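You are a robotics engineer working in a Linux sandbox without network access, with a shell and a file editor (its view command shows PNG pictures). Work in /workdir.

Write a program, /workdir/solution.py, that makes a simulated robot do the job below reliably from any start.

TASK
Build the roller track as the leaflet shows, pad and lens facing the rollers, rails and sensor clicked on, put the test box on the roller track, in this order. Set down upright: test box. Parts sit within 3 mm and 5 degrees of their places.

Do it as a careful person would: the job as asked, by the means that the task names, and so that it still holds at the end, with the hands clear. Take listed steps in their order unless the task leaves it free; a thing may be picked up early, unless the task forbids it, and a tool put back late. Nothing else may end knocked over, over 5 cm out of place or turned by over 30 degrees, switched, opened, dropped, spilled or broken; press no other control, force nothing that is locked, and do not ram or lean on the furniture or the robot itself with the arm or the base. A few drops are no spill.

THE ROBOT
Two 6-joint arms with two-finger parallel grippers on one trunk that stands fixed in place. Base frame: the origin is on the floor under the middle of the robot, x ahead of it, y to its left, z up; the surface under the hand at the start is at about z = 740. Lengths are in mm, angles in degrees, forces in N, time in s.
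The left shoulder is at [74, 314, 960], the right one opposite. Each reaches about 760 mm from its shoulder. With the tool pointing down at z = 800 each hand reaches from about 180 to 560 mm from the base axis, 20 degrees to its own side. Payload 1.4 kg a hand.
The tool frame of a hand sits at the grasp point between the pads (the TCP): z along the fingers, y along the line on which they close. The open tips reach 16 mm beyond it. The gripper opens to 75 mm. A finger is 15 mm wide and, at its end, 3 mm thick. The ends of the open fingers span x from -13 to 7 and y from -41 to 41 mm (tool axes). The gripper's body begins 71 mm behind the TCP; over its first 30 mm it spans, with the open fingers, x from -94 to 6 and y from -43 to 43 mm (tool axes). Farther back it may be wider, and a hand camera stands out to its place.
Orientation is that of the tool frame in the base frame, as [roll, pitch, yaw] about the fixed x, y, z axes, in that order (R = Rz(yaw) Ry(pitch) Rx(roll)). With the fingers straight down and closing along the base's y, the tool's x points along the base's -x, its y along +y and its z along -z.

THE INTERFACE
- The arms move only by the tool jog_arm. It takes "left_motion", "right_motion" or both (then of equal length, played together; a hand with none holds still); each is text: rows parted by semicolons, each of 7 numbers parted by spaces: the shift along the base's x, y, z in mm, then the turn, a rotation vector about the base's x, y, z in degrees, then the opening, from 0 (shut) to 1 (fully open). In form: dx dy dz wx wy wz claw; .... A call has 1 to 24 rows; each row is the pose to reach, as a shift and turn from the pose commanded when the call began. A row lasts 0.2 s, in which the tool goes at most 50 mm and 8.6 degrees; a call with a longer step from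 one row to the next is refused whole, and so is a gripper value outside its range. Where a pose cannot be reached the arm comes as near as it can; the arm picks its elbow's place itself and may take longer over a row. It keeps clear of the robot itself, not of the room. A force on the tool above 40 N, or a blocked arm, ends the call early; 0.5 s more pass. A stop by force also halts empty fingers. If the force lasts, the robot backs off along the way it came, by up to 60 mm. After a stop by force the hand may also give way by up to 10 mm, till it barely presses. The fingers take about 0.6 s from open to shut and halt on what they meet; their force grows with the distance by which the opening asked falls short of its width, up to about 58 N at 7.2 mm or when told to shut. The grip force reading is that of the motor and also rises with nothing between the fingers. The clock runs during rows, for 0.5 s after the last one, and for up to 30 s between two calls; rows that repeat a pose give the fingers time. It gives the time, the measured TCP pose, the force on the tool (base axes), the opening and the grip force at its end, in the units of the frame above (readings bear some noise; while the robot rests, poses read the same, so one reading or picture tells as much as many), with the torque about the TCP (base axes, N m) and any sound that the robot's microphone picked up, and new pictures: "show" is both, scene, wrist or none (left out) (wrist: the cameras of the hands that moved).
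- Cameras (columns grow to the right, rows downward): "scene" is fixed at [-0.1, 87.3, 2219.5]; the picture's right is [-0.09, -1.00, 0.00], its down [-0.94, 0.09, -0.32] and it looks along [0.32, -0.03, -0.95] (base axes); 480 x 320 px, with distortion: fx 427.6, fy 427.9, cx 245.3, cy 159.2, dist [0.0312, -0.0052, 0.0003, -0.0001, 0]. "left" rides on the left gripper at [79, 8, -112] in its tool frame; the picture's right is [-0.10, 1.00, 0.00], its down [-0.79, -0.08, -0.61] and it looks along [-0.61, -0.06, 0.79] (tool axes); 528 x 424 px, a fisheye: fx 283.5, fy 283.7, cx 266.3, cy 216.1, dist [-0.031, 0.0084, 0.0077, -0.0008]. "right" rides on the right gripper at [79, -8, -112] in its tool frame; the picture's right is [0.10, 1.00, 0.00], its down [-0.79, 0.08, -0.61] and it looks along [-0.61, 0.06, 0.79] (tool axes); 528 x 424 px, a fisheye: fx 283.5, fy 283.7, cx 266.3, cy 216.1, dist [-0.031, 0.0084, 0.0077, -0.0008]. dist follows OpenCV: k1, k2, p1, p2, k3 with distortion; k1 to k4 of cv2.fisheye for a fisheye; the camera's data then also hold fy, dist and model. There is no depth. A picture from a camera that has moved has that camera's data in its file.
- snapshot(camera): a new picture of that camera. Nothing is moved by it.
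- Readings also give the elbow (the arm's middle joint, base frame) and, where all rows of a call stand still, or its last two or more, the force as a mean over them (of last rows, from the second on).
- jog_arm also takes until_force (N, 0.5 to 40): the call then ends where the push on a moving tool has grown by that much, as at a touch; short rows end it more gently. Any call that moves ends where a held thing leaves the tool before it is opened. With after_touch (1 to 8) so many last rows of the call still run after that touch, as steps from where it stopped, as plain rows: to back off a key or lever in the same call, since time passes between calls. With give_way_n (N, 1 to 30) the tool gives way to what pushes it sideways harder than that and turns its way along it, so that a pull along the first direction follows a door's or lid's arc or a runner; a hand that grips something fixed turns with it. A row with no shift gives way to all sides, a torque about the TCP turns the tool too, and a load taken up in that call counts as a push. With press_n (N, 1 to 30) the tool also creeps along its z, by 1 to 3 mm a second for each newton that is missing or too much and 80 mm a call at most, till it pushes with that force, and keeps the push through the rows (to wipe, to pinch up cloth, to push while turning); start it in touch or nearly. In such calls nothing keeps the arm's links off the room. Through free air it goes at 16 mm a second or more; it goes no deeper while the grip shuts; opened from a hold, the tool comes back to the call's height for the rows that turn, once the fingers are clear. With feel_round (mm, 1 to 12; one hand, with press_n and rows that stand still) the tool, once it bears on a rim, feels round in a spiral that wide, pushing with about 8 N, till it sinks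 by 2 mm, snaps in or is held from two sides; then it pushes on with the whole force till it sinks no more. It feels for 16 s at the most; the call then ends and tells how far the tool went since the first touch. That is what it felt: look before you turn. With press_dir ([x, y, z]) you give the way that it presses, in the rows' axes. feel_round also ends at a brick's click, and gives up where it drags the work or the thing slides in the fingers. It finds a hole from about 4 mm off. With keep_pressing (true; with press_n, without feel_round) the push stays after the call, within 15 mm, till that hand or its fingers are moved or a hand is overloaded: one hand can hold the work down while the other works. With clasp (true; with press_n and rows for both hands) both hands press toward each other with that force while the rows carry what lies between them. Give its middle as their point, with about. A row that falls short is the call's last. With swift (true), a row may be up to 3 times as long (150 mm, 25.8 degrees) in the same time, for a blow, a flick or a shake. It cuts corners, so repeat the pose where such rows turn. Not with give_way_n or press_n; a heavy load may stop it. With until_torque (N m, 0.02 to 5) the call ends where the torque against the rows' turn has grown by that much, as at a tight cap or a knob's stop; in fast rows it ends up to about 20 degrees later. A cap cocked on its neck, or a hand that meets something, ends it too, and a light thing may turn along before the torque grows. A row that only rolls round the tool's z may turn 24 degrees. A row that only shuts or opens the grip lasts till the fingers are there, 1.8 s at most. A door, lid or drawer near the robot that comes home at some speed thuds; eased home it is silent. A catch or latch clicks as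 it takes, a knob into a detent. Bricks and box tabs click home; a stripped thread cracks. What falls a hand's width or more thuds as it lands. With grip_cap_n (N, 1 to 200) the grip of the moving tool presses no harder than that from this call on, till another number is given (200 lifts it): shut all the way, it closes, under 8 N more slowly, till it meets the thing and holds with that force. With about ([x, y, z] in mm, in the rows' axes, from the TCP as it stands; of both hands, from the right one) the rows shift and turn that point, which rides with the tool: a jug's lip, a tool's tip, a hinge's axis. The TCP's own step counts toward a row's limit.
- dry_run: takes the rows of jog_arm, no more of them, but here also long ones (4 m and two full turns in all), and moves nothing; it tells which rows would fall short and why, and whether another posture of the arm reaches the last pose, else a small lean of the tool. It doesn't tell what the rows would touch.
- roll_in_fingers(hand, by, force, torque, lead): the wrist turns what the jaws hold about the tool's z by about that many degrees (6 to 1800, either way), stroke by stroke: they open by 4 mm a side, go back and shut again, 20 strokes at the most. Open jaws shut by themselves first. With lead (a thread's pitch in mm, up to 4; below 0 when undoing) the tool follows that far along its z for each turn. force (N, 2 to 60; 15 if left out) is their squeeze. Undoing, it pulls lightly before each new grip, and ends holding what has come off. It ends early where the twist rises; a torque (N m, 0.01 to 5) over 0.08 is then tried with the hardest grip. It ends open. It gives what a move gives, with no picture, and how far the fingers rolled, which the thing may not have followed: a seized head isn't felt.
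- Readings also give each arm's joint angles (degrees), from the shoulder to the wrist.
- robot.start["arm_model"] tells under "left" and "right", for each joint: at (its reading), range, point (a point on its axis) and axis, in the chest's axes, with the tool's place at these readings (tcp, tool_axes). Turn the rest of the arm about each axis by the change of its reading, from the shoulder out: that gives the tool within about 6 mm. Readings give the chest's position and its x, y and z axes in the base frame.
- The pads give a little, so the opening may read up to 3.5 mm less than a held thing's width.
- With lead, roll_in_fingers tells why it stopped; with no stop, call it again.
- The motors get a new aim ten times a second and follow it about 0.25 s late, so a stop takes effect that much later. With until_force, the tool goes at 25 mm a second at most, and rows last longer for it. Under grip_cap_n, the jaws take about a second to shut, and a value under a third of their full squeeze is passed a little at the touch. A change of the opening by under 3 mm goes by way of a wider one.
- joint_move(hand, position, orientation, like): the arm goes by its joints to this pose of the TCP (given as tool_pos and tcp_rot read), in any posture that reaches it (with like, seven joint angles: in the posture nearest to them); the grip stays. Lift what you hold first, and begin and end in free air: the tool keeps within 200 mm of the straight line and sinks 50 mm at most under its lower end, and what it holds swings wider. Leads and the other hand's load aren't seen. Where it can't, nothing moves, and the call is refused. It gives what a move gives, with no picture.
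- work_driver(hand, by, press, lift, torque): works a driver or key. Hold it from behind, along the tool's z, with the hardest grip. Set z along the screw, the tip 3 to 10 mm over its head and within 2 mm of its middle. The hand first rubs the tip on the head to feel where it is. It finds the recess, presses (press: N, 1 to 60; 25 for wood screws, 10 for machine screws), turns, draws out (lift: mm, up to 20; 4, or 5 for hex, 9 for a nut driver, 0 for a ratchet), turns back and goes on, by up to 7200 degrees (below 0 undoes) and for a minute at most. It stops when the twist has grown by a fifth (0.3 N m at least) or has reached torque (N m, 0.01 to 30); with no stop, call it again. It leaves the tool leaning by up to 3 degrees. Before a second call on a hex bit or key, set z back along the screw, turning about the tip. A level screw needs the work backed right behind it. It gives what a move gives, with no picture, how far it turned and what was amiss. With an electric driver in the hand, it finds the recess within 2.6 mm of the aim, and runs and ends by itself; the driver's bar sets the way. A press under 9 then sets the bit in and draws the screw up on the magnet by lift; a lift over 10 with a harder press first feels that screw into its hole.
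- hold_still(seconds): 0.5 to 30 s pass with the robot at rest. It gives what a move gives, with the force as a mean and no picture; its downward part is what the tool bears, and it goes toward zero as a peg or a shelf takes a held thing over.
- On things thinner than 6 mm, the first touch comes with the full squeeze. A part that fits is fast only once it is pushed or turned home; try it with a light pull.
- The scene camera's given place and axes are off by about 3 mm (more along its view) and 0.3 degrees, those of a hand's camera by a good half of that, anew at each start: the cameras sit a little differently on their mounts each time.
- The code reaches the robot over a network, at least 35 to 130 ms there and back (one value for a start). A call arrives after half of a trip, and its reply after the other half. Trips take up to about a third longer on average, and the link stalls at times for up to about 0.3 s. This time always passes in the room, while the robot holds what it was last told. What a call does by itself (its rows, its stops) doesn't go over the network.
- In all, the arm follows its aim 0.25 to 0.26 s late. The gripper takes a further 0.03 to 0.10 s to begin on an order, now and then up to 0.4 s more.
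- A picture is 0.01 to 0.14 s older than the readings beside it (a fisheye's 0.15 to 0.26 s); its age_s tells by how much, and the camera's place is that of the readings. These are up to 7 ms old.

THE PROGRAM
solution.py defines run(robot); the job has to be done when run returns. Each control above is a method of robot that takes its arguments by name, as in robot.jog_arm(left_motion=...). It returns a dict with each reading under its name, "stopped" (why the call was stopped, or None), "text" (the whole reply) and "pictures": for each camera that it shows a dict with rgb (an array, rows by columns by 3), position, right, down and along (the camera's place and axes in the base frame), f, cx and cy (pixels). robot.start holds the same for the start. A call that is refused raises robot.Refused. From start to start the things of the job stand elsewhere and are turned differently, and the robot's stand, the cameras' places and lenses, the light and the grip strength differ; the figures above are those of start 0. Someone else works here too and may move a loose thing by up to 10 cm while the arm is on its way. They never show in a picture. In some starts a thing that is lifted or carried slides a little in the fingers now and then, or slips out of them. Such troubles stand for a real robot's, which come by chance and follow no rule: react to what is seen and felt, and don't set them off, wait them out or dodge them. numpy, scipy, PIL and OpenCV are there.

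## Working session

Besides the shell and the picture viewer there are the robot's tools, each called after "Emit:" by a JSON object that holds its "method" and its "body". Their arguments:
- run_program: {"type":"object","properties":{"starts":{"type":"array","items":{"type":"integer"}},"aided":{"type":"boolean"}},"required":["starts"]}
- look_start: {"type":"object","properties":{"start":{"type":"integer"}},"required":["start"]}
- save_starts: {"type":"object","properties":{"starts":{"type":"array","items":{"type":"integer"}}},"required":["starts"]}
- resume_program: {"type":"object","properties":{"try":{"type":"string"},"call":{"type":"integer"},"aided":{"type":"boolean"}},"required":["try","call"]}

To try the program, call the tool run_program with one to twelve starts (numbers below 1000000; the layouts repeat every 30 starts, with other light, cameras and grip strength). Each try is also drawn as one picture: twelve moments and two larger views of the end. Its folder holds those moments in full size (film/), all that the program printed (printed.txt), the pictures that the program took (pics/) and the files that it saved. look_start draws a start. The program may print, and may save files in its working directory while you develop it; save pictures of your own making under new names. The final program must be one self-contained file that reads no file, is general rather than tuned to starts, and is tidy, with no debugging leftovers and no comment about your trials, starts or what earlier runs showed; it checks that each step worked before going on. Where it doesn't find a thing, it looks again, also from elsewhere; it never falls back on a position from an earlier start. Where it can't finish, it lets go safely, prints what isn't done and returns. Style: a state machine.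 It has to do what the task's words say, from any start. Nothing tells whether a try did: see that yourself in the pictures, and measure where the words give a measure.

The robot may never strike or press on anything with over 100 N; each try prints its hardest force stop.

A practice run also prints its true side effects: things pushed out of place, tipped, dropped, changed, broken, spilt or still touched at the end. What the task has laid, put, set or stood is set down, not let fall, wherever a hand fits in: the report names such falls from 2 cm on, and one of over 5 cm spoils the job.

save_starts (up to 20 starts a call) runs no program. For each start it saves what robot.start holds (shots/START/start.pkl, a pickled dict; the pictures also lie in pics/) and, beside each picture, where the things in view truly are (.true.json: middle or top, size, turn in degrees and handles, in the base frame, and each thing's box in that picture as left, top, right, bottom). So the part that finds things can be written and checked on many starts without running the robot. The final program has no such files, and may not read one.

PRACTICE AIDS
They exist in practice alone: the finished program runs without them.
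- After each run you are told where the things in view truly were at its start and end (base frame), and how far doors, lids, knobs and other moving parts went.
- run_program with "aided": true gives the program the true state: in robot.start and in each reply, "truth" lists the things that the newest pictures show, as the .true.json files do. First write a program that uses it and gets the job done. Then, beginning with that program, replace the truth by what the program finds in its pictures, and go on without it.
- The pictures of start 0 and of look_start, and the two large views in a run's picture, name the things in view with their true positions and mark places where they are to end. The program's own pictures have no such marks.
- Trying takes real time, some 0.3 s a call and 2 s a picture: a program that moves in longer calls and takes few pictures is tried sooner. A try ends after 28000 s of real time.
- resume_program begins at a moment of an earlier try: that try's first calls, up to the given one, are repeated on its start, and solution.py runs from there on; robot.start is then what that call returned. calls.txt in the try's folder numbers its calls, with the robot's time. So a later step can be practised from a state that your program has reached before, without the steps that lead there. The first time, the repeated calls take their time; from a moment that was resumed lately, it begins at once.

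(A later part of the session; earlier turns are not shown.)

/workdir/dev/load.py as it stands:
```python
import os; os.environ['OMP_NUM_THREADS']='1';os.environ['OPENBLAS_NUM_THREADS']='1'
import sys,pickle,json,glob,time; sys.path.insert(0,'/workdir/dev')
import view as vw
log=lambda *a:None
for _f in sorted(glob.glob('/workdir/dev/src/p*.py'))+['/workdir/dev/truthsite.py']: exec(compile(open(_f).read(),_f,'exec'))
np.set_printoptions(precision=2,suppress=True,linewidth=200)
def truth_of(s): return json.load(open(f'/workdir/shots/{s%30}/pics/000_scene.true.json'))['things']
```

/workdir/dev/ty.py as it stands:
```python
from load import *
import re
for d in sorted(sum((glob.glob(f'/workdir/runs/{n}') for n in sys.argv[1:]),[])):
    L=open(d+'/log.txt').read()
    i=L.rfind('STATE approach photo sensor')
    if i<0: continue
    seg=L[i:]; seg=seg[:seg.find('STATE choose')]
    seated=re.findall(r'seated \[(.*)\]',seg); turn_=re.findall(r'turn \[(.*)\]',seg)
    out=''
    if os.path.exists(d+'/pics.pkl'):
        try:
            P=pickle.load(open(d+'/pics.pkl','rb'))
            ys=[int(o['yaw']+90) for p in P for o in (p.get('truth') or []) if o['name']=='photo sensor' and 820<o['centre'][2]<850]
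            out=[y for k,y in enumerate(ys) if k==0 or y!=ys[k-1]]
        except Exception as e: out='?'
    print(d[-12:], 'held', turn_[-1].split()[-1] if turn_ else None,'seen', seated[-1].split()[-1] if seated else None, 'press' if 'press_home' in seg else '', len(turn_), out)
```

```bash
cd /workdir/dev; grep -E "DRY|STATE approach|found" ../runs/037_start333329/log.txt | cut -c12-330; for r in 123456 216; do grep -E "STATE approach|seated|snap" ../runs/037_start$r/log.txt | cut -c12-220; done; python3 ty.py '037*'; ls ../runs/036_start333329/pics | wc -l; ls ../runs/036_start333329/pics | sed -n 1,12p; ls ../runs/036_start123456/pics | tail -50 | grep png | tr '\n' ' '
```

```text
 c3 p0 found guide rail 0.71 [175.4 125.8] 89
 c3 p0 found guide rail 0.73 [247.4 114.8] 105
 c3 p0 found end stop 0.53 [ 455.4 -151.2] 177
 c3 p0 found test box 0.59 [ 315.4 -154.2] 22
 c3 p0 found photo sensor 0.63 [ 208.4 -151.2] 90
 c18 p4 STATE approach guide rail left seat [247.4 114.8 753. ] [472.4 110.8 811. ] tool [ 0.  0. -1.] [ 0.  0. -1.] grasp [30.  0.  8.] [ 0.  0. -1.]
 c23 p5 DRY left [238.8 129.5 756.9] z [  0.4  -0.3 -10. ] x [-2.   9.8 -0.3] q [ 49.2  23.3 134.4  19.6  90.8 -29.5] every row is in reach
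 c51 p11 STATE approach guide rail left seat [175.4 125.8 753. ] [338.4 110.8 811. ] tool [-0.4 -0.1 -0.9] [ 0.  -0.1 -1. ] grasp [30.  0.  8.] [-0.1  0.  -1. ]
 c56 p12 DRY left [173.  142.8 757.2] z [-3.4 -1.4 -9.3] x [ 0.3  9.9 -1.6] q [ 46.5  21.8 139.4  26.6  70.  -48. ] left hand would fall short: row 1 (row 1: the arm would meet the robot's body; short by 41.0 mm and 1.0 degrees; no clear posture reaches the last pose from here; it does with the tool turned by [1.0, 30
 c56 p12 STATE approach guide rail left seat [175.7 125.3 753. ] [338.4 110.8 811. ] tool [-0.4  0.  -0.9] [ 0.  0. -1.] grasp [-75.   0.   8.] [ 0.  0. -1.]
 c60 p13 DRY left [174.4 190.9 755.7] z [-3.3 -0.1 -9.4] x [ 0.7 10.  -0.4] q [ 42.1  21.9 142.2  30.1  76.5 -53.8] left hand would fall short: row 1 (row 1: the arm would meet the robot's body; short by 43.0 mm and 0.0 degrees; no clear posture reaches the last pose from here; it does with the tool turned by [2.0, 30
 c60 p13 STATE approach guide rail left seat [175.  127.1 753. ] [338.4 110.8 811. ] tool [-0.3 -0.5 -0.8] [ 0.  -0.5 -0.9] grasp [-15.   0.   8.] [ 0.5  0.  -0.9]
 c63 p14 STATE approach guide rail left seat [201.5  77.  753. ] [338.4 110.8 811. ] tool [-0.2 -0.3 -0.9] [ 0.  -0.3 -1. ] grasp [-30.   0.   8.] [ 0.3  0.  -1. ]
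 c66 p15 STATE approach guide rail left seat [206.3 176.5 753. ] [338.4 110.8 811. ] tool [-0.2  0.1 -1. ] [-0.   0.1 -1. ] grasp [45.  0.  8.] [ 0.1  0.  -1. ]
 c70 p16 DRY left [204.  213.7 756.3] z [-1.3  1.2 -9.8] x [1.1 9.9 1. ] q [ 42.7  19.8 144.7  25.7  89.7 -53. ] left hand would fall short: row 1 (row 1: the arm would meet the robot's body; short by 16.0 mm and 0.0 degrees; no clear posture reaches the last pose from here; it does with the tool turned by [2.0, 15.0,
 c70 p16 STATE approach guide rail left seat [203.7 181.7 753. ] [338.4 110.8 811. ] tool [-0.2 -0.1 -1. ] [-0.   0.1 -1. ] grasp [30.  0.  8.] [ 0.1  0.  -1. ]
 c74 p17 DRY left [199.3 140.7 759.3] z [-1.4 -1.4 -9.8] x [-0.6 -9.9  1.5] q [ 29.3  14.  153.7  15.8  79.1 114.7] every row is in reach
 c20 p4 STATE approach photo sensor right seat [ 605.  -487.6  765. ] [ 553.7 -149.5  823. ] tool [ 0.4 -0.2 -0.9] [ 0.4  0.  -0.9] grasp [0. 0. 9.] [ 0.   0.4 -0.9]
 c55 p12 REPLY None ['heard: snap']
 c63 p14 seated [ 0.2  0.6 -1.1 -1.7 -0.5 -0. ]
 c20 p4 STATE approach photo sensor right seat [ 605.1 -496.8  765. ] [ 556.4 -157.7  823. ] tool [ 0.4 -0.2 -0.9] [ 0.4 -0.  -0.9] grasp [0. 0. 9.] [ 0.   0.4 -0.9]
 c49 p10 REPLY None ['heard: snap']
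 c56 p12 seated [ 0.3  0.8 -1.3 -1.6 -0.6 -0.6]
_start123456 held 0. seen -0.  6 [0]
037_start216 held -0.1 seen -0.6  4 [0]
334
000_left.json
000_left.png
000_right.json
000_right.png
000_scene.json
000_scene.png
004_scene.json
004_scene.png
009_left.json
009_left.png
016_right.json
016_right.png
342_right.png 349_right.png 353_right.png 357_right.png 363_right.png 366_right.png 369_right.png 374_right.png 379_right.png 383_right.png 387_right.png 391_right.png 398_right.png 401_right.png 404_right.png 410_right.png 414_right.png 419_right.png 427_right.png 430_right.png 433_right.png 436_right.png 440_right.png 446_right.png 448_scene.png 
```

```bash
cd /workdir/dev && cat build.sh && ./build.sh final && cmp /workdir/solution.py keep/solution_034.py && echo SAME; wc -l /workdir/solution.py; python3 lint.py; ls src keep
```

```text
#!/bin/bash
# build.sh [extra dev files...]; 'final' builds without hooks
cd /workdir/dev
if [ "$1" = final ]; then cat src/p*.py | grep -v '^ *log(' > ../solution.py; else cat src/p*.py hooks.py "$@" > ../solution.py; fi
python3 -m py_compile ../solution.py && wc -l ../solution.py
2512 ../solution.py
SAME
2512 /workdir/solution.py
unused local pattern_scores spectrum
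undefined set()
keep:
solution_034.py
src_034

src:
p1_geometry.py
p2_models.py
p3_vision.py
p4_arm.py
p5_planner.py
p6_survey.py
p7_worker.py
p8_job.py
```

```bash
cd /workdir/dev && wc -l src/*.py && sed -n 1,330p src/p8_job.py
```

```text
   201 src/p1_geometry.py
   305 src/p2_models.py
   193 src/p3_vision.py
   190 src/p4_arm.py
   567 src/p5_planner.py
   312 src/p6_survey.py
   269 src/p7_worker.py
   490 src/p8_job.py
  2527 total


# ---------------------------------------------------------------------------------------------
# The job
# ---------------------------------------------------------------------------------------------

HOVER = 5.0
PATIENCE = 25
LOOKOUTS = [(-220, 0), (-100, -330), (-100, 330), (-40, 0), (100, -200), (100, 200),
            (-220, -250), (-220, 250), (-140, -500), (-140, 500)]     # where the hands seek, from the table's middle


class Job(Worker):
    """The state machine: each state is a method that gives the next one.

    The whole:      survey -> choose (-> inspect) -> one move -> choose ... -> review
    One move:       approach -> grasp -> bring -> align -> seating -> release (-> press_home) -> verify -> judge
    Seating:        push_home, or find_pins or find_post -> click_home, or set_down for a part that is put by
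    A fallen part:  grasp -> offer -> reach_over -> approach -> grasp -> take_over -> bring, or approach -> drag
    On trouble:     recover -> bring, look_again or survey; in the end let_go -> finish
    """

    def __init__(self, robot):
        super().__init__(robot)
        self.troubles = self.attempts = 0
        self.sought = self.landing = self.given = None

    def run(self):
        state = self.survey
        while state and self.troubles < PATIENCE + 8:
            try:
                state = state()
            except Exception as trouble:    # besides Trouble: a refused call, or a sum that fails on an odd picture
                log(traceback.format_exc()) if type(trouble) is not Trouble else None
                print(f'{state.__name__}: {trouble}')
                self.troubles += 1
                state = self.recover if self.troubles < PATIENCE + 5 else self.let_go
        undone = [kind.name for kind, seats in leaflet_steps() for seat in seats if not self.site.filled(seat)]
        print('Not done: ' + ', '.join(undone) if undone else 'The track is built and the test box is on it.')

    def scene(self):
        for hand in SIDE:
            self.park(hand)
        return View(self.robot.snapshot(camera='scene')['pictures']['scene'])

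    def survey(self):
        """Maps all that is not built in; what the scene camera does not show is sought with the hands."""
        site, view, before = self.site, self.scene(), self.site.things
        site.things, site.cradle = [t for t in before if t.seat is not None or site.rests_in(site.frame, t)], None
        take_stock(site, view)
        middle = np.array([500, 0]) if site.frame is None else site.work_area()[0]
        places = list(middle + LOOKOUTS)
        if site.cradle is not None and any(kind.round for kind in site.missing()):
            places.insert(0, site.cradle[:2, 3])
        for x, y in places:
            if site.missing():
                with suppress(Trouble):
                    take_stock(site, self.look_at(np.array([x, y, TABLE]), 380))
        if site.frame is None:
            print('The frame is not found.')
            return self.finish
        for hand, arm in self.arms.items():
            if not arm.sightings.places:
                self.fix_on_frame(self.look_at(site.frame[:3, 3], 320, hands=[hand]))
        return self.choose

    def choose(self):
        site = self.site
        if self.giver:
            return self.reach_over
        kind, seats = site.open_step()
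        loose = [thing for thing in site.things if thing.seat is None]
        if kind is None:
            return self.review
        if self.troubles >= PATIENCE or not any(thing.kind is kind for thing in loose):
            return self.finish
        if not all(thing.sure for thing in loose):
            return self.inspect
        self.move, self.attempts = self.plan(kind, seats, loose), 0
        if self.move is None:
            print(f'There is no way to place the {kind.name}.')
            return self.finish
        self.sought = self.move.thing
        return self.approach

    def plan(self, kind, seats, loose):
        """What has toppled is stood up first; then what is in the way is put by; then the step itself is done."""
        site = self.site
        for thing in loose:
            move = thing.kind.falls and not upright(thing.T) and plan_rescue(site, thing)
            if move:
                return move
        rails_begin = kind is RAIL and len(seats) == STOCK[RAIL]
        for thing in (thing for thing in loose if thing.kind is not kind):
            if site.in_the_way(thing):
                return plan_move(site, [thing]) or plan_dragging(site, thing)
            move = rails_begin and gets_hemmed_in(site, thing) and plan_move(site, [thing])
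            if move:
                return move
        things = [thing for thing in loose if thing.kind is kind]
        if kind.round:
            return plan_move(site, things, max(seats, key=lambda s: norm((site.frame @ s - things[0].T)[:2, 3])))
        things = [thing for thing in things if site.over_frame(thing) and not site.on_table(thing)] or things
        return plan_move(site, things, seats[0]) or plan_dragging(site, things[0])

    def inspect(self):
        """Looks at a part from close by, to tell its front from its back, or how it has fallen."""
        thing, rays = next(thing for thing in self.site.things if not thing.sure), []
        self.sought = thing
        while not thing.sure:
            if len(rays) == 4:
                raise Trouble(f'the front of the {thing.kind.name} is not seen')
            self.find(self.look_over(thing, 190, rays, thing.kind.marked_faces), thing)
            if len(rays) == 4 and thing.fallen:
                thing.sure, thing.fallen = True, False
        return self.choose

    def approach(self):
        move = self.move
        self.take_turn(move.hand)
        self.arm.claw, self.arm.clicked = move.opening / FULL_OPENING, False
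        planned = move.thing.T @ move.pick
        self.travel(backed(planned, LOOK_HEIGHT))
        view = self.arm.look()
        if not self.still_there(view, planned, True) or self.neighbours_moved(view):
            return self.replan
        return self.grasp if move.width else self.drag

    def replan(self):
        """The planned grasp does not suit after all. That counts as a small trouble, so it cannot go on for ever."""
        self.troubles += 0.2
        return self.choose

    def still_there(self, view, planned, wide):
        """Finds the part that is to be picked up: whether the planned grasp still fits it."""
        self.find(view, self.move.thing, wide)
        return self.move.thing.sure and close(planned, self.move.thing.T @ self.move.pick, 14, 6)

    def grasp(self):
        arm, move, thing = self.arm, self.move, self.move.thing
        planned = thing.T @ move.pick
        if not arm.reaches(planned):
            self.site.shunned[arm.hand].append(planned)
            return self.replan
        tips = carry(planned, grid([-7, 7], [-move.opening / 2, move.opening / 2], [16]))
        clearance = carry(thing.T, thing.kind.skin)[:, 2].max() + 9 - tips[:, 2].min()
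        for _ in range(4):
            arm.move(backed(thing.T @ move.pick, clearance))
            if not self.still_there(arm.look(), planned, False):
                arm.move(backed(arm.true(), 40))
                return self.replan
            off = untwist(inv(backed(thing.T @ move.pick, clearance)) @ arm.true())
            log('   hover', off)
            if abs(off[1]) < 0.18 * (move.opening - move.width) and norm(off[:3]) < 5 and norm(off[3:]) < 2.5:
                break
        for attempt in range(4):
            arm.move(thing.T @ move.pick, step=12)
            log('   down', untwist(inv(thing.T @ move.pick) @ arm.true()))
            if close(thing.T @ move.pick, arm.true(), 3 + attempt, 6):
                break
        else:
            raise Trouble('the fingers are held up above the part')
        off = untwist(inv(thing.T @ move.pick) @ arm.true()) * (1, 0, 1, 0, 1, 0)
        arm.set_opening(0, grip_cap_n=thing.kind.squeeze)
        self.check_grip(3 + 25 * abs(planned[2, 1]))    # a part gripped askew may come square only as it is lifted
        self.held = self.gripped = inv(move.grasp @ twist(off))
        if self.giver:
            return self.take_over
        arm.move((backed if self.site.on_table(thing) else raised)(arm.true(), LOOK_HEIGHT), step=20)
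        self.check_grip()
        return self.offer if move.in_the_air() else self.bring

    def drag(self):
        """Draws a part that cannot be gripped out into the open, with the shut fingertips pressed on its top."""
        arm, move, thing = self.arm, self.move, self.move.thing
        way = (move.rest - thing.T)[:3, 3]
        self.troubles += 1
        arm.set_opening(0, grip_cap_n=10)
        for _ in range(2):
            arm.move(raised(thing.T @ move.pick, 25), 12)
            self.find(arm.look(), thing, False)
        tools = pose(np.outer(np.linspace(0, 1, int(norm(way) / 8) + 2), way)) @ thing.T @ move.pick
        aims = np.array([arm.loaded(arm.aim_for(tool, friction=0), 8) for tool in tools])
        with suppress(Trouble):
            arm.aim_at(aims[0], 6)
            arm.play(aims)
        thing.T = pose((arm.true() - tools[0])[:3, 3] * (1, 1, 0)) @ thing.T
        thing.doubt()
        arm.move(raised(arm.true(), LOOK_HEIGHT), 15)
        return self.choose

    def offer(self):
        """Holds out a part that had toppled."""
        arm = self.arm
        self.travel(self.tool_for(0), 0.8)
        view = arm.look()
        self.check_grip()
        self.find_in_hand(view, True)
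        self.move.thing.T = arm.true() @ self.held
        self.site.waiting = arm_solids(arm.hand, arm.true(), arm.opening)
        self.giver, self.given, self.held, self.arm = arm, (self.move, self.held), None, self.arms[OTHER[arm.hand]]
        return self.reach_over

    def reach_over(self):
        giver, (move, held) = self.giver, self.given
        self.attempts += 1
        if self.attempts <= 3 and self.troubles < PATIENCE:
            self.move = plan_taking(self.site, move.thing, move.thing.T, giver.hand, giver.true(), move.opening)[0]
            if self.move:
                return self.approach
        self.park(OTHER[giver.hand])
        self.site.shunned[giver.hand].append(move.place @ move.grasp)
        self.arm, self.move, self.held, self.gripped, self.giver, self.site.waiting = giver, move, held, held, None, []
        raise Trouble(f'the other hand cannot take the {move.thing.kind.name}')

    def take_over(self):
        """Both hands hold the part: the giver lets go and clears away."""
        taker, giver, held = self.arm, self.giver, self.held
        self.giver, self.held, self.site.waiting = None, None, arm_solids(taker.hand, taker.true(), taker.opening)
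        try:
            giver.set_opening(self.given[0].opening)
            giver.move(backed(giver.true(), LOOK_HEIGHT), step=20)
            self.park(giver.hand)
        finally:
            self.arm, self.held, self.site.waiting = taker, held, []
            self.move = plan_ending(self.site, self.move, held) or self.move
        return self.bring

    def bring(self):
        """Carries the part to its place. If it has slid in the fingers, the end of the move is planned anew."""
        move = self.move
        self.travel(self.tool_for(move.thing.kind.entry + 35), 0.8)
        self.check_grip()
        self.measure(wide=True)
        if close(inv(move.grasp), self.held, 6, 4) and strain(move.hand, self.arm.reading_for(self.tool_for(0))) < 60:
            return self.align
        self.move = plan_ending(self.site, move, self.held, move.seat) or move
        return self.align if close(self.move.place, move.place, 20, 15) else self.bring

    def measure(self, wide=False):
        """Looks at the held part and at what it is to go into; gives its feet's offsets from their places."""
        site, move, view = self.site, self.move, self.arm.look()
        self.check_grip()
        self.find_in_hand(view, wide)
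        if move.seat is not None or site.rests_in(site.frame, Thing(move.thing.kind, move.rest)):
            self.fix_on_frame(view, wide)
        elif move.thing.kind.round:
            before = inv(site.cradle)
            self.find_cradle(view)
            move.place, move.rest = site.cradle @ before @ move.place, site.cradle @ before @ move.rest
        part, feet = self.arm.true() @ self.held, move.thing.kind.feet
        off = (carry(part, feet) - carry(move.place, feet)) @ move.rest[:3, :3]
        log('   feet', *off, 'turn', difference(move.place, part)[3:] @ move.rest[:3, :3])
        return off

    def tool_for(self, height):
        """The pose of the tool that has the held part at a height over its place."""
        return raised(self.move.place, height) @ inv(self.held)

    def steer(self, shift=(0, 0)):
        """Brings the held part just over its seat, or by a shift beside it, and notes the aim that lands it there."""
        arm, move, kind = self.arm, self.move, self.move.thing.kind
        aside = pose(move.rest[:3, :2] @ shift)
        for attempt in range(6):
            arm.move(aside @ self.tool_for(kind.entry + HOVER), 12)
            off = np.abs(self.measure() - (*shift, kind.entry + HOVER)).max(0)
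            if (off < np.array([*kind.aim, 4]) * (1 + 0.15 * attempt)).all():
                break
        if off.max() > 7:
            raise Trouble(f'the {kind.name} does not come over its seat')
        self.landing = raised(arm.aim_for(aside @ self.tool_for(0), friction=kind is not RAIL), kind.entry) @ self.held
        arm.clicked = False

    def align(self):
        kind = self.move.thing.kind
        if self.move.seat is None and not kind.round:
            return self.set_down
        self.steer()
        return self.find_pins if kind is RAIL else self.find_post if kind is SENSOR else self.push_home

    def rub(self, rows, size, depths, forces):
        """Wiggles the part about the pose landing, with the depth and the push going from one value to another."""
        kind = self.move.thing.kind
        k, fraction = np.arange(rows), np.linspace(0, 1, rows)
        waves = np.c_[np.sin(3 * np.pi * fraction if kind.click else 1.4 * k), np.sin(1.4 * k), np.sin(0.85 * k)]
        waves = np.vstack([waves * size * kind.wiggle, np.zeros((2, 3))])
        depth, force = (np.interp(np.r_[fraction, 1, 1], (0, 0.8), values) for values in (depths, forces))
        shifts = np.c_[waves[:, :2], -depth] @ self.move.rest[:3, :3].T
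        aims = displaced(self.landing, np.c_[shifts, waves[:, 2:] * (0, 0, 1)]) @ inv(self.held)
        with suppress(Trouble):     # a blocked arm only ends the push; the look that follows tells how it went
            self.arm.play(np.array([self.arm.loaded(aim, push) for aim, push in zip(aims, force)]))

    def correct_landing(self, x=1, y=1, yaw=1):
        """Takes the error that the arm is seen to make out of landing, along the chosen axes of the seat."""
        R, error = self.move.rest[:3, :3], difference(self.arm.true() @ self.held, self.move.place)
        self.landing = displaced(self.landing, np.r_[R @ (error[:3] @ R * (x, y, 0)), 0, 0, yaw * error[5]])

    def ease_off(self, height):
        self.arm.aim_at(raised(self.landing, height) @ inv(self.held))

    def push_home(self):
        """Lowers a part that does not click into its seat. Once its slots guide it, it only has to sit right across."""
        kind, depth = self.move.thing.kind, 0
        for attempt in range(5):
            self.rub(8, 1, (depth, kind.entry), (0, 4 if kind.round else 2))
            off = self.measure()
            height, astray = off[:, 2].max(), norm(off[:, :2].mean(0) * kind.play)
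            guided = height < max(kind.entry / 2, 5)
            if guided and (attempt == 4 or height < 5 + 2 * attempt and astray < 1.3 + 0.2 * attempt):
                return self.release
            self.correct_landing(*(kind.play + (kind is BOX,) if guided else ()))
            depth = kind.entry - 8 if guided else -HOVER
            self.ease_off(-depth)
        raise Trouble(f'the {kind.name} does not go home')

    def find_pins(self):
        """Rubs a rail over its pins with a light push till it drops onto them."""
        move, entry, depth = self.move, self.move.thing.kind.entry, 0
        for _ in range(5):
            self.rub(22, 1, (depth, depth), (1, 3.5))
            off = self.measure()
            self.correct_landing()
            if off[:, 2].min() < entry - 4 and np.abs(off[:, :2]).max() > 5:
                raise Trouble('the rail is beside its pins')
            if self.arm.clicked or off[:, 2].max() < entry - 4.5:
                return self.click_home if close(move.place, move.rest, 5, 2) else self.release
            depth = max(entry - off[:, 2].mean(), 1) if off[:, 2].min() < entry - 3 else 0
            self.ease_off(-depth or HOVER)
        raise Trouble('the rail does not find its pins')
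```

```bash
cd /workdir/dev && sed -n 330,760p src/p8_job.py
```

```text
    def find_post(self):
        """Lowers the sensor onto its post. Where it stays on top, it is tried a little to one side."""
        arm, move = self.arm, self.move
        across = np.cross((move.place @ move.grasp)[:3, 1], (0, 0, 1)) @ move.rest[:3, :2]
        for shift in (1.8, -1.8, 0, 3.3, -3.3, 0):
            arm.aim_at(raised(self.landing, -SENSOR.entry - 1) @ inv(self.held), 4)
            off = self.measure()
            if arm.clicked or off[0, 2] < 5.5 and norm(off[0, :2]) < 5:
                return self.click_home
            arm.move(raised(arm.true(), SENSOR.entry + HOVER + 2 - off[0, 2]), 8)
            self.steer(shift * across)
        raise Trouble('the sensor does not find its post')

    def click_home(self):
        entry = self.move.thing.kind.entry
        for force in (5, 8, 12):
            if not self.arm.clicked:
                self.rub(8, 0.3, (entry, entry), (force - 4, force))
        return self.release

    def set_down(self):
        """Stands a part on the table."""
        self.arm.move(self.tool_for(12), 12)
        self.arm.aim_at(self.arm.loaded(self.arm.aim_for(self.tool_for(-2)), 3), 6)
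        return self.release

    def release(self):
        arm, move = self.arm, self.move
        arm.aim_at(raised(arm.aim_for(arm.true()), -3))
        if not upright(move.thing.T):
            move.thing.doubt()
        move.thing.T, self.held = move.rest, None
        arm.set_opening(move.opening)
        arm.move(backed(arm.true(), LOOK_HEIGHT), step=20)
        return self.press_home if move.seat is not None and move.thing.kind.click and not arm.clicked else self.verify

    def press_home(self):
        """Presses with the shut fingertips on a part that is on its pins but has not clicked."""
        arm, move = self.arm, self.move
        top = carry(move.rest, (move.grasp[0, 3], 0, move.thing.kind.half[2]))
        tool = pose(top, (move.place @ move.grasp)[:3, :3]) @ inv(SHUT_TIPS)
        arm.set_opening(0, grip_cap_n=10)
        for _ in range(2):
            arm.move(raised(tool, 22), 12)
            self.fix_on_frame(arm.look())
        aim = arm.aim_for(tool)
        for force in (4, 8, 12, 16, 20, 24):
            if not arm.clicked:
                with suppress(Trouble):
                    arm.aim_at(arm.loaded(aim, force), 6)
                log('   press', force, difference(tool, arm.true()))
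        arm.aim_at(aim)
        arm.move(raised(tool, 30))
        arm.claw = move.opening / FULL_OPENING
        arm.move(backed(move.place @ move.grasp, LOOK_HEIGHT))
        return self.verify

    def verify(self):
        """Looks at the part that was let go. One that is not in its place stays loose and is picked up again."""
        thing, view = self.move.thing, self.arm.look()
        if self.move.seat is not None and any(thing.kind.play) and not view.looks_down_on(thing.T):
            view = self.look_over(thing, 190, [])
        self.find(view, thing)
        return self.judge

    def judge(self):
        move, thing, kind = self.move, self.move.thing, self.move.thing.kind
        off = untwist(inv(move.rest) @ thing.T)
        height = np.abs(carry(thing.T, kind.feet) - carry(move.rest, kind.feet))[:, 2].max()
        log('seated', off)
        if move.seat is None:
            return self.choose
        placed = (height < 4 and abs(off[5]) < 4 and norm(off[:2]) < 4.5
                  and norm(off[:2] * kind.play) < 2.0 + 0.3 * thing.misses)
        if self.arms[move.hand].clicked if kind.click else placed:
            shift = np.zeros(3) if kind.click else move.rest[:3, :2] @ off[:2]
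            thing.seat, thing.T = move.seat, pose(shift) @ self.site.frame @ move.seat
        else:
            print(f'The {kind.name} is not in its place.')
            thing.misses += 1
            self.troubles += 1
            if placed and kind is RAIL and RAIL in self.site.dropped:
                thing.T = thing.T @ turn(x=180)     # upside down, a rail looks the same but does not click
        return self.choose

    def recover(self):
        arm = self.arm
        if self.load() and self.gripping():
            self.attempts += 1
            arm.move(raised(arm.true(), 45 * (arm.true()[2, 3] < TABLE + 170)), 8)
            if self.move.in_the_air():
                self.move.place = self.move.rest = self.move.start.T @ self.move.pick @ inv(self.move.grasp)
            elif self.attempts % 3 == 0 or self.troubles >= PATIENCE:
                self.move.thing.misses += 1
                self.site.shunned[arm.hand].append(self.move.place @ self.move.grasp)
                self.move = plan_ending(self.site, self.move, self.held) or self.move
            return self.bring
        if self.move and self.move.hand == arm.hand and not arm.parked:
            self.site.shunned[arm.hand].append(self.move.thing.T @ self.move.pick)
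            self.lose_load()
            with suppress(Trouble):
                arm.set_opening(max(self.move.opening, arm.opening))
                arm.move(backed(arm.true(), 50 * (arm.true()[2, 3] < TABLE + 130)))
        if self.giver:
            return self.reach_over
        return self.finish if self.troubles >= PATIENCE else self.look_again if self.sought else self.survey

    def lose_load(self):
        thing, held, self.held = self.load(), self.held, None
        if thing and thing.kind.falls:
            thing.T = self.arm.true() @ held
            thing.T[2, 3] = min(thing.T[2, 3], TABLE + thing.kind.half[2] + PLATE_TOP * self.site.over_frame(thing))
            thing.doubt()
            self.site.dropped.add(thing.kind)

    def look_again(self):
        """Seeks the part in hand at its last place from other sides, before all is mapped anew."""
        thing, rays, self.sought = self.sought, [self.arm.ray()], None
        for distance in (230, 280, 230):
            view = self.look_over(thing, distance, rays)
            try:
                self.find(view, thing)
            except Trouble:
                if len(rays) > 2:
                    thing.doubt()
                continue
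            arrived = self.move and self.move.thing is thing and close(self.move.rest, thing.T, 25, 25)
            return self.judge if arrived else self.choose
        self.site.things.remove(thing)
        return self.survey

    def review(self):
        """With the hands clear, checks in the scene picture that the coloured parts are still in their places."""
        view = self.scene()
        seen, _ = fit_on_table(view, self.site.model(self.site.frame)[0], [self.site.frame])
        view.T = self.site.frame @ inv(seen) @ view.T
        for thing in self.site.things:
            if thing.kind is not ROLLER and colour_share(view, thing.kind, thing.T, self.hiders(view, [thing])) < 0.2:
                thing.seat, self.sought = None, thing
                raise Trouble(f'the {thing.kind.name} has left its place')

    def let_go(self):
        """The last resort: lowers what is held till it touches something, and opens."""
        arm = self.arm
        if self.load():
            lowest = carry(arm.true() @ self.held, self.load().kind.skin)[:, 2].min()
            with suppress(Trouble):
                arm.aim_at(raised(arm.aim, TABLE - lowest - 10), 5, until_force=10)
            self.held = None
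            arm.set_opening(self.move.opening)
            arm.move(backed(arm.true(), LOOK_HEIGHT))
        return self.finish

    def finish(self):
        for hand in SIDE:
            self.park(hand)


def run(robot):
    Job(robot).run()
```

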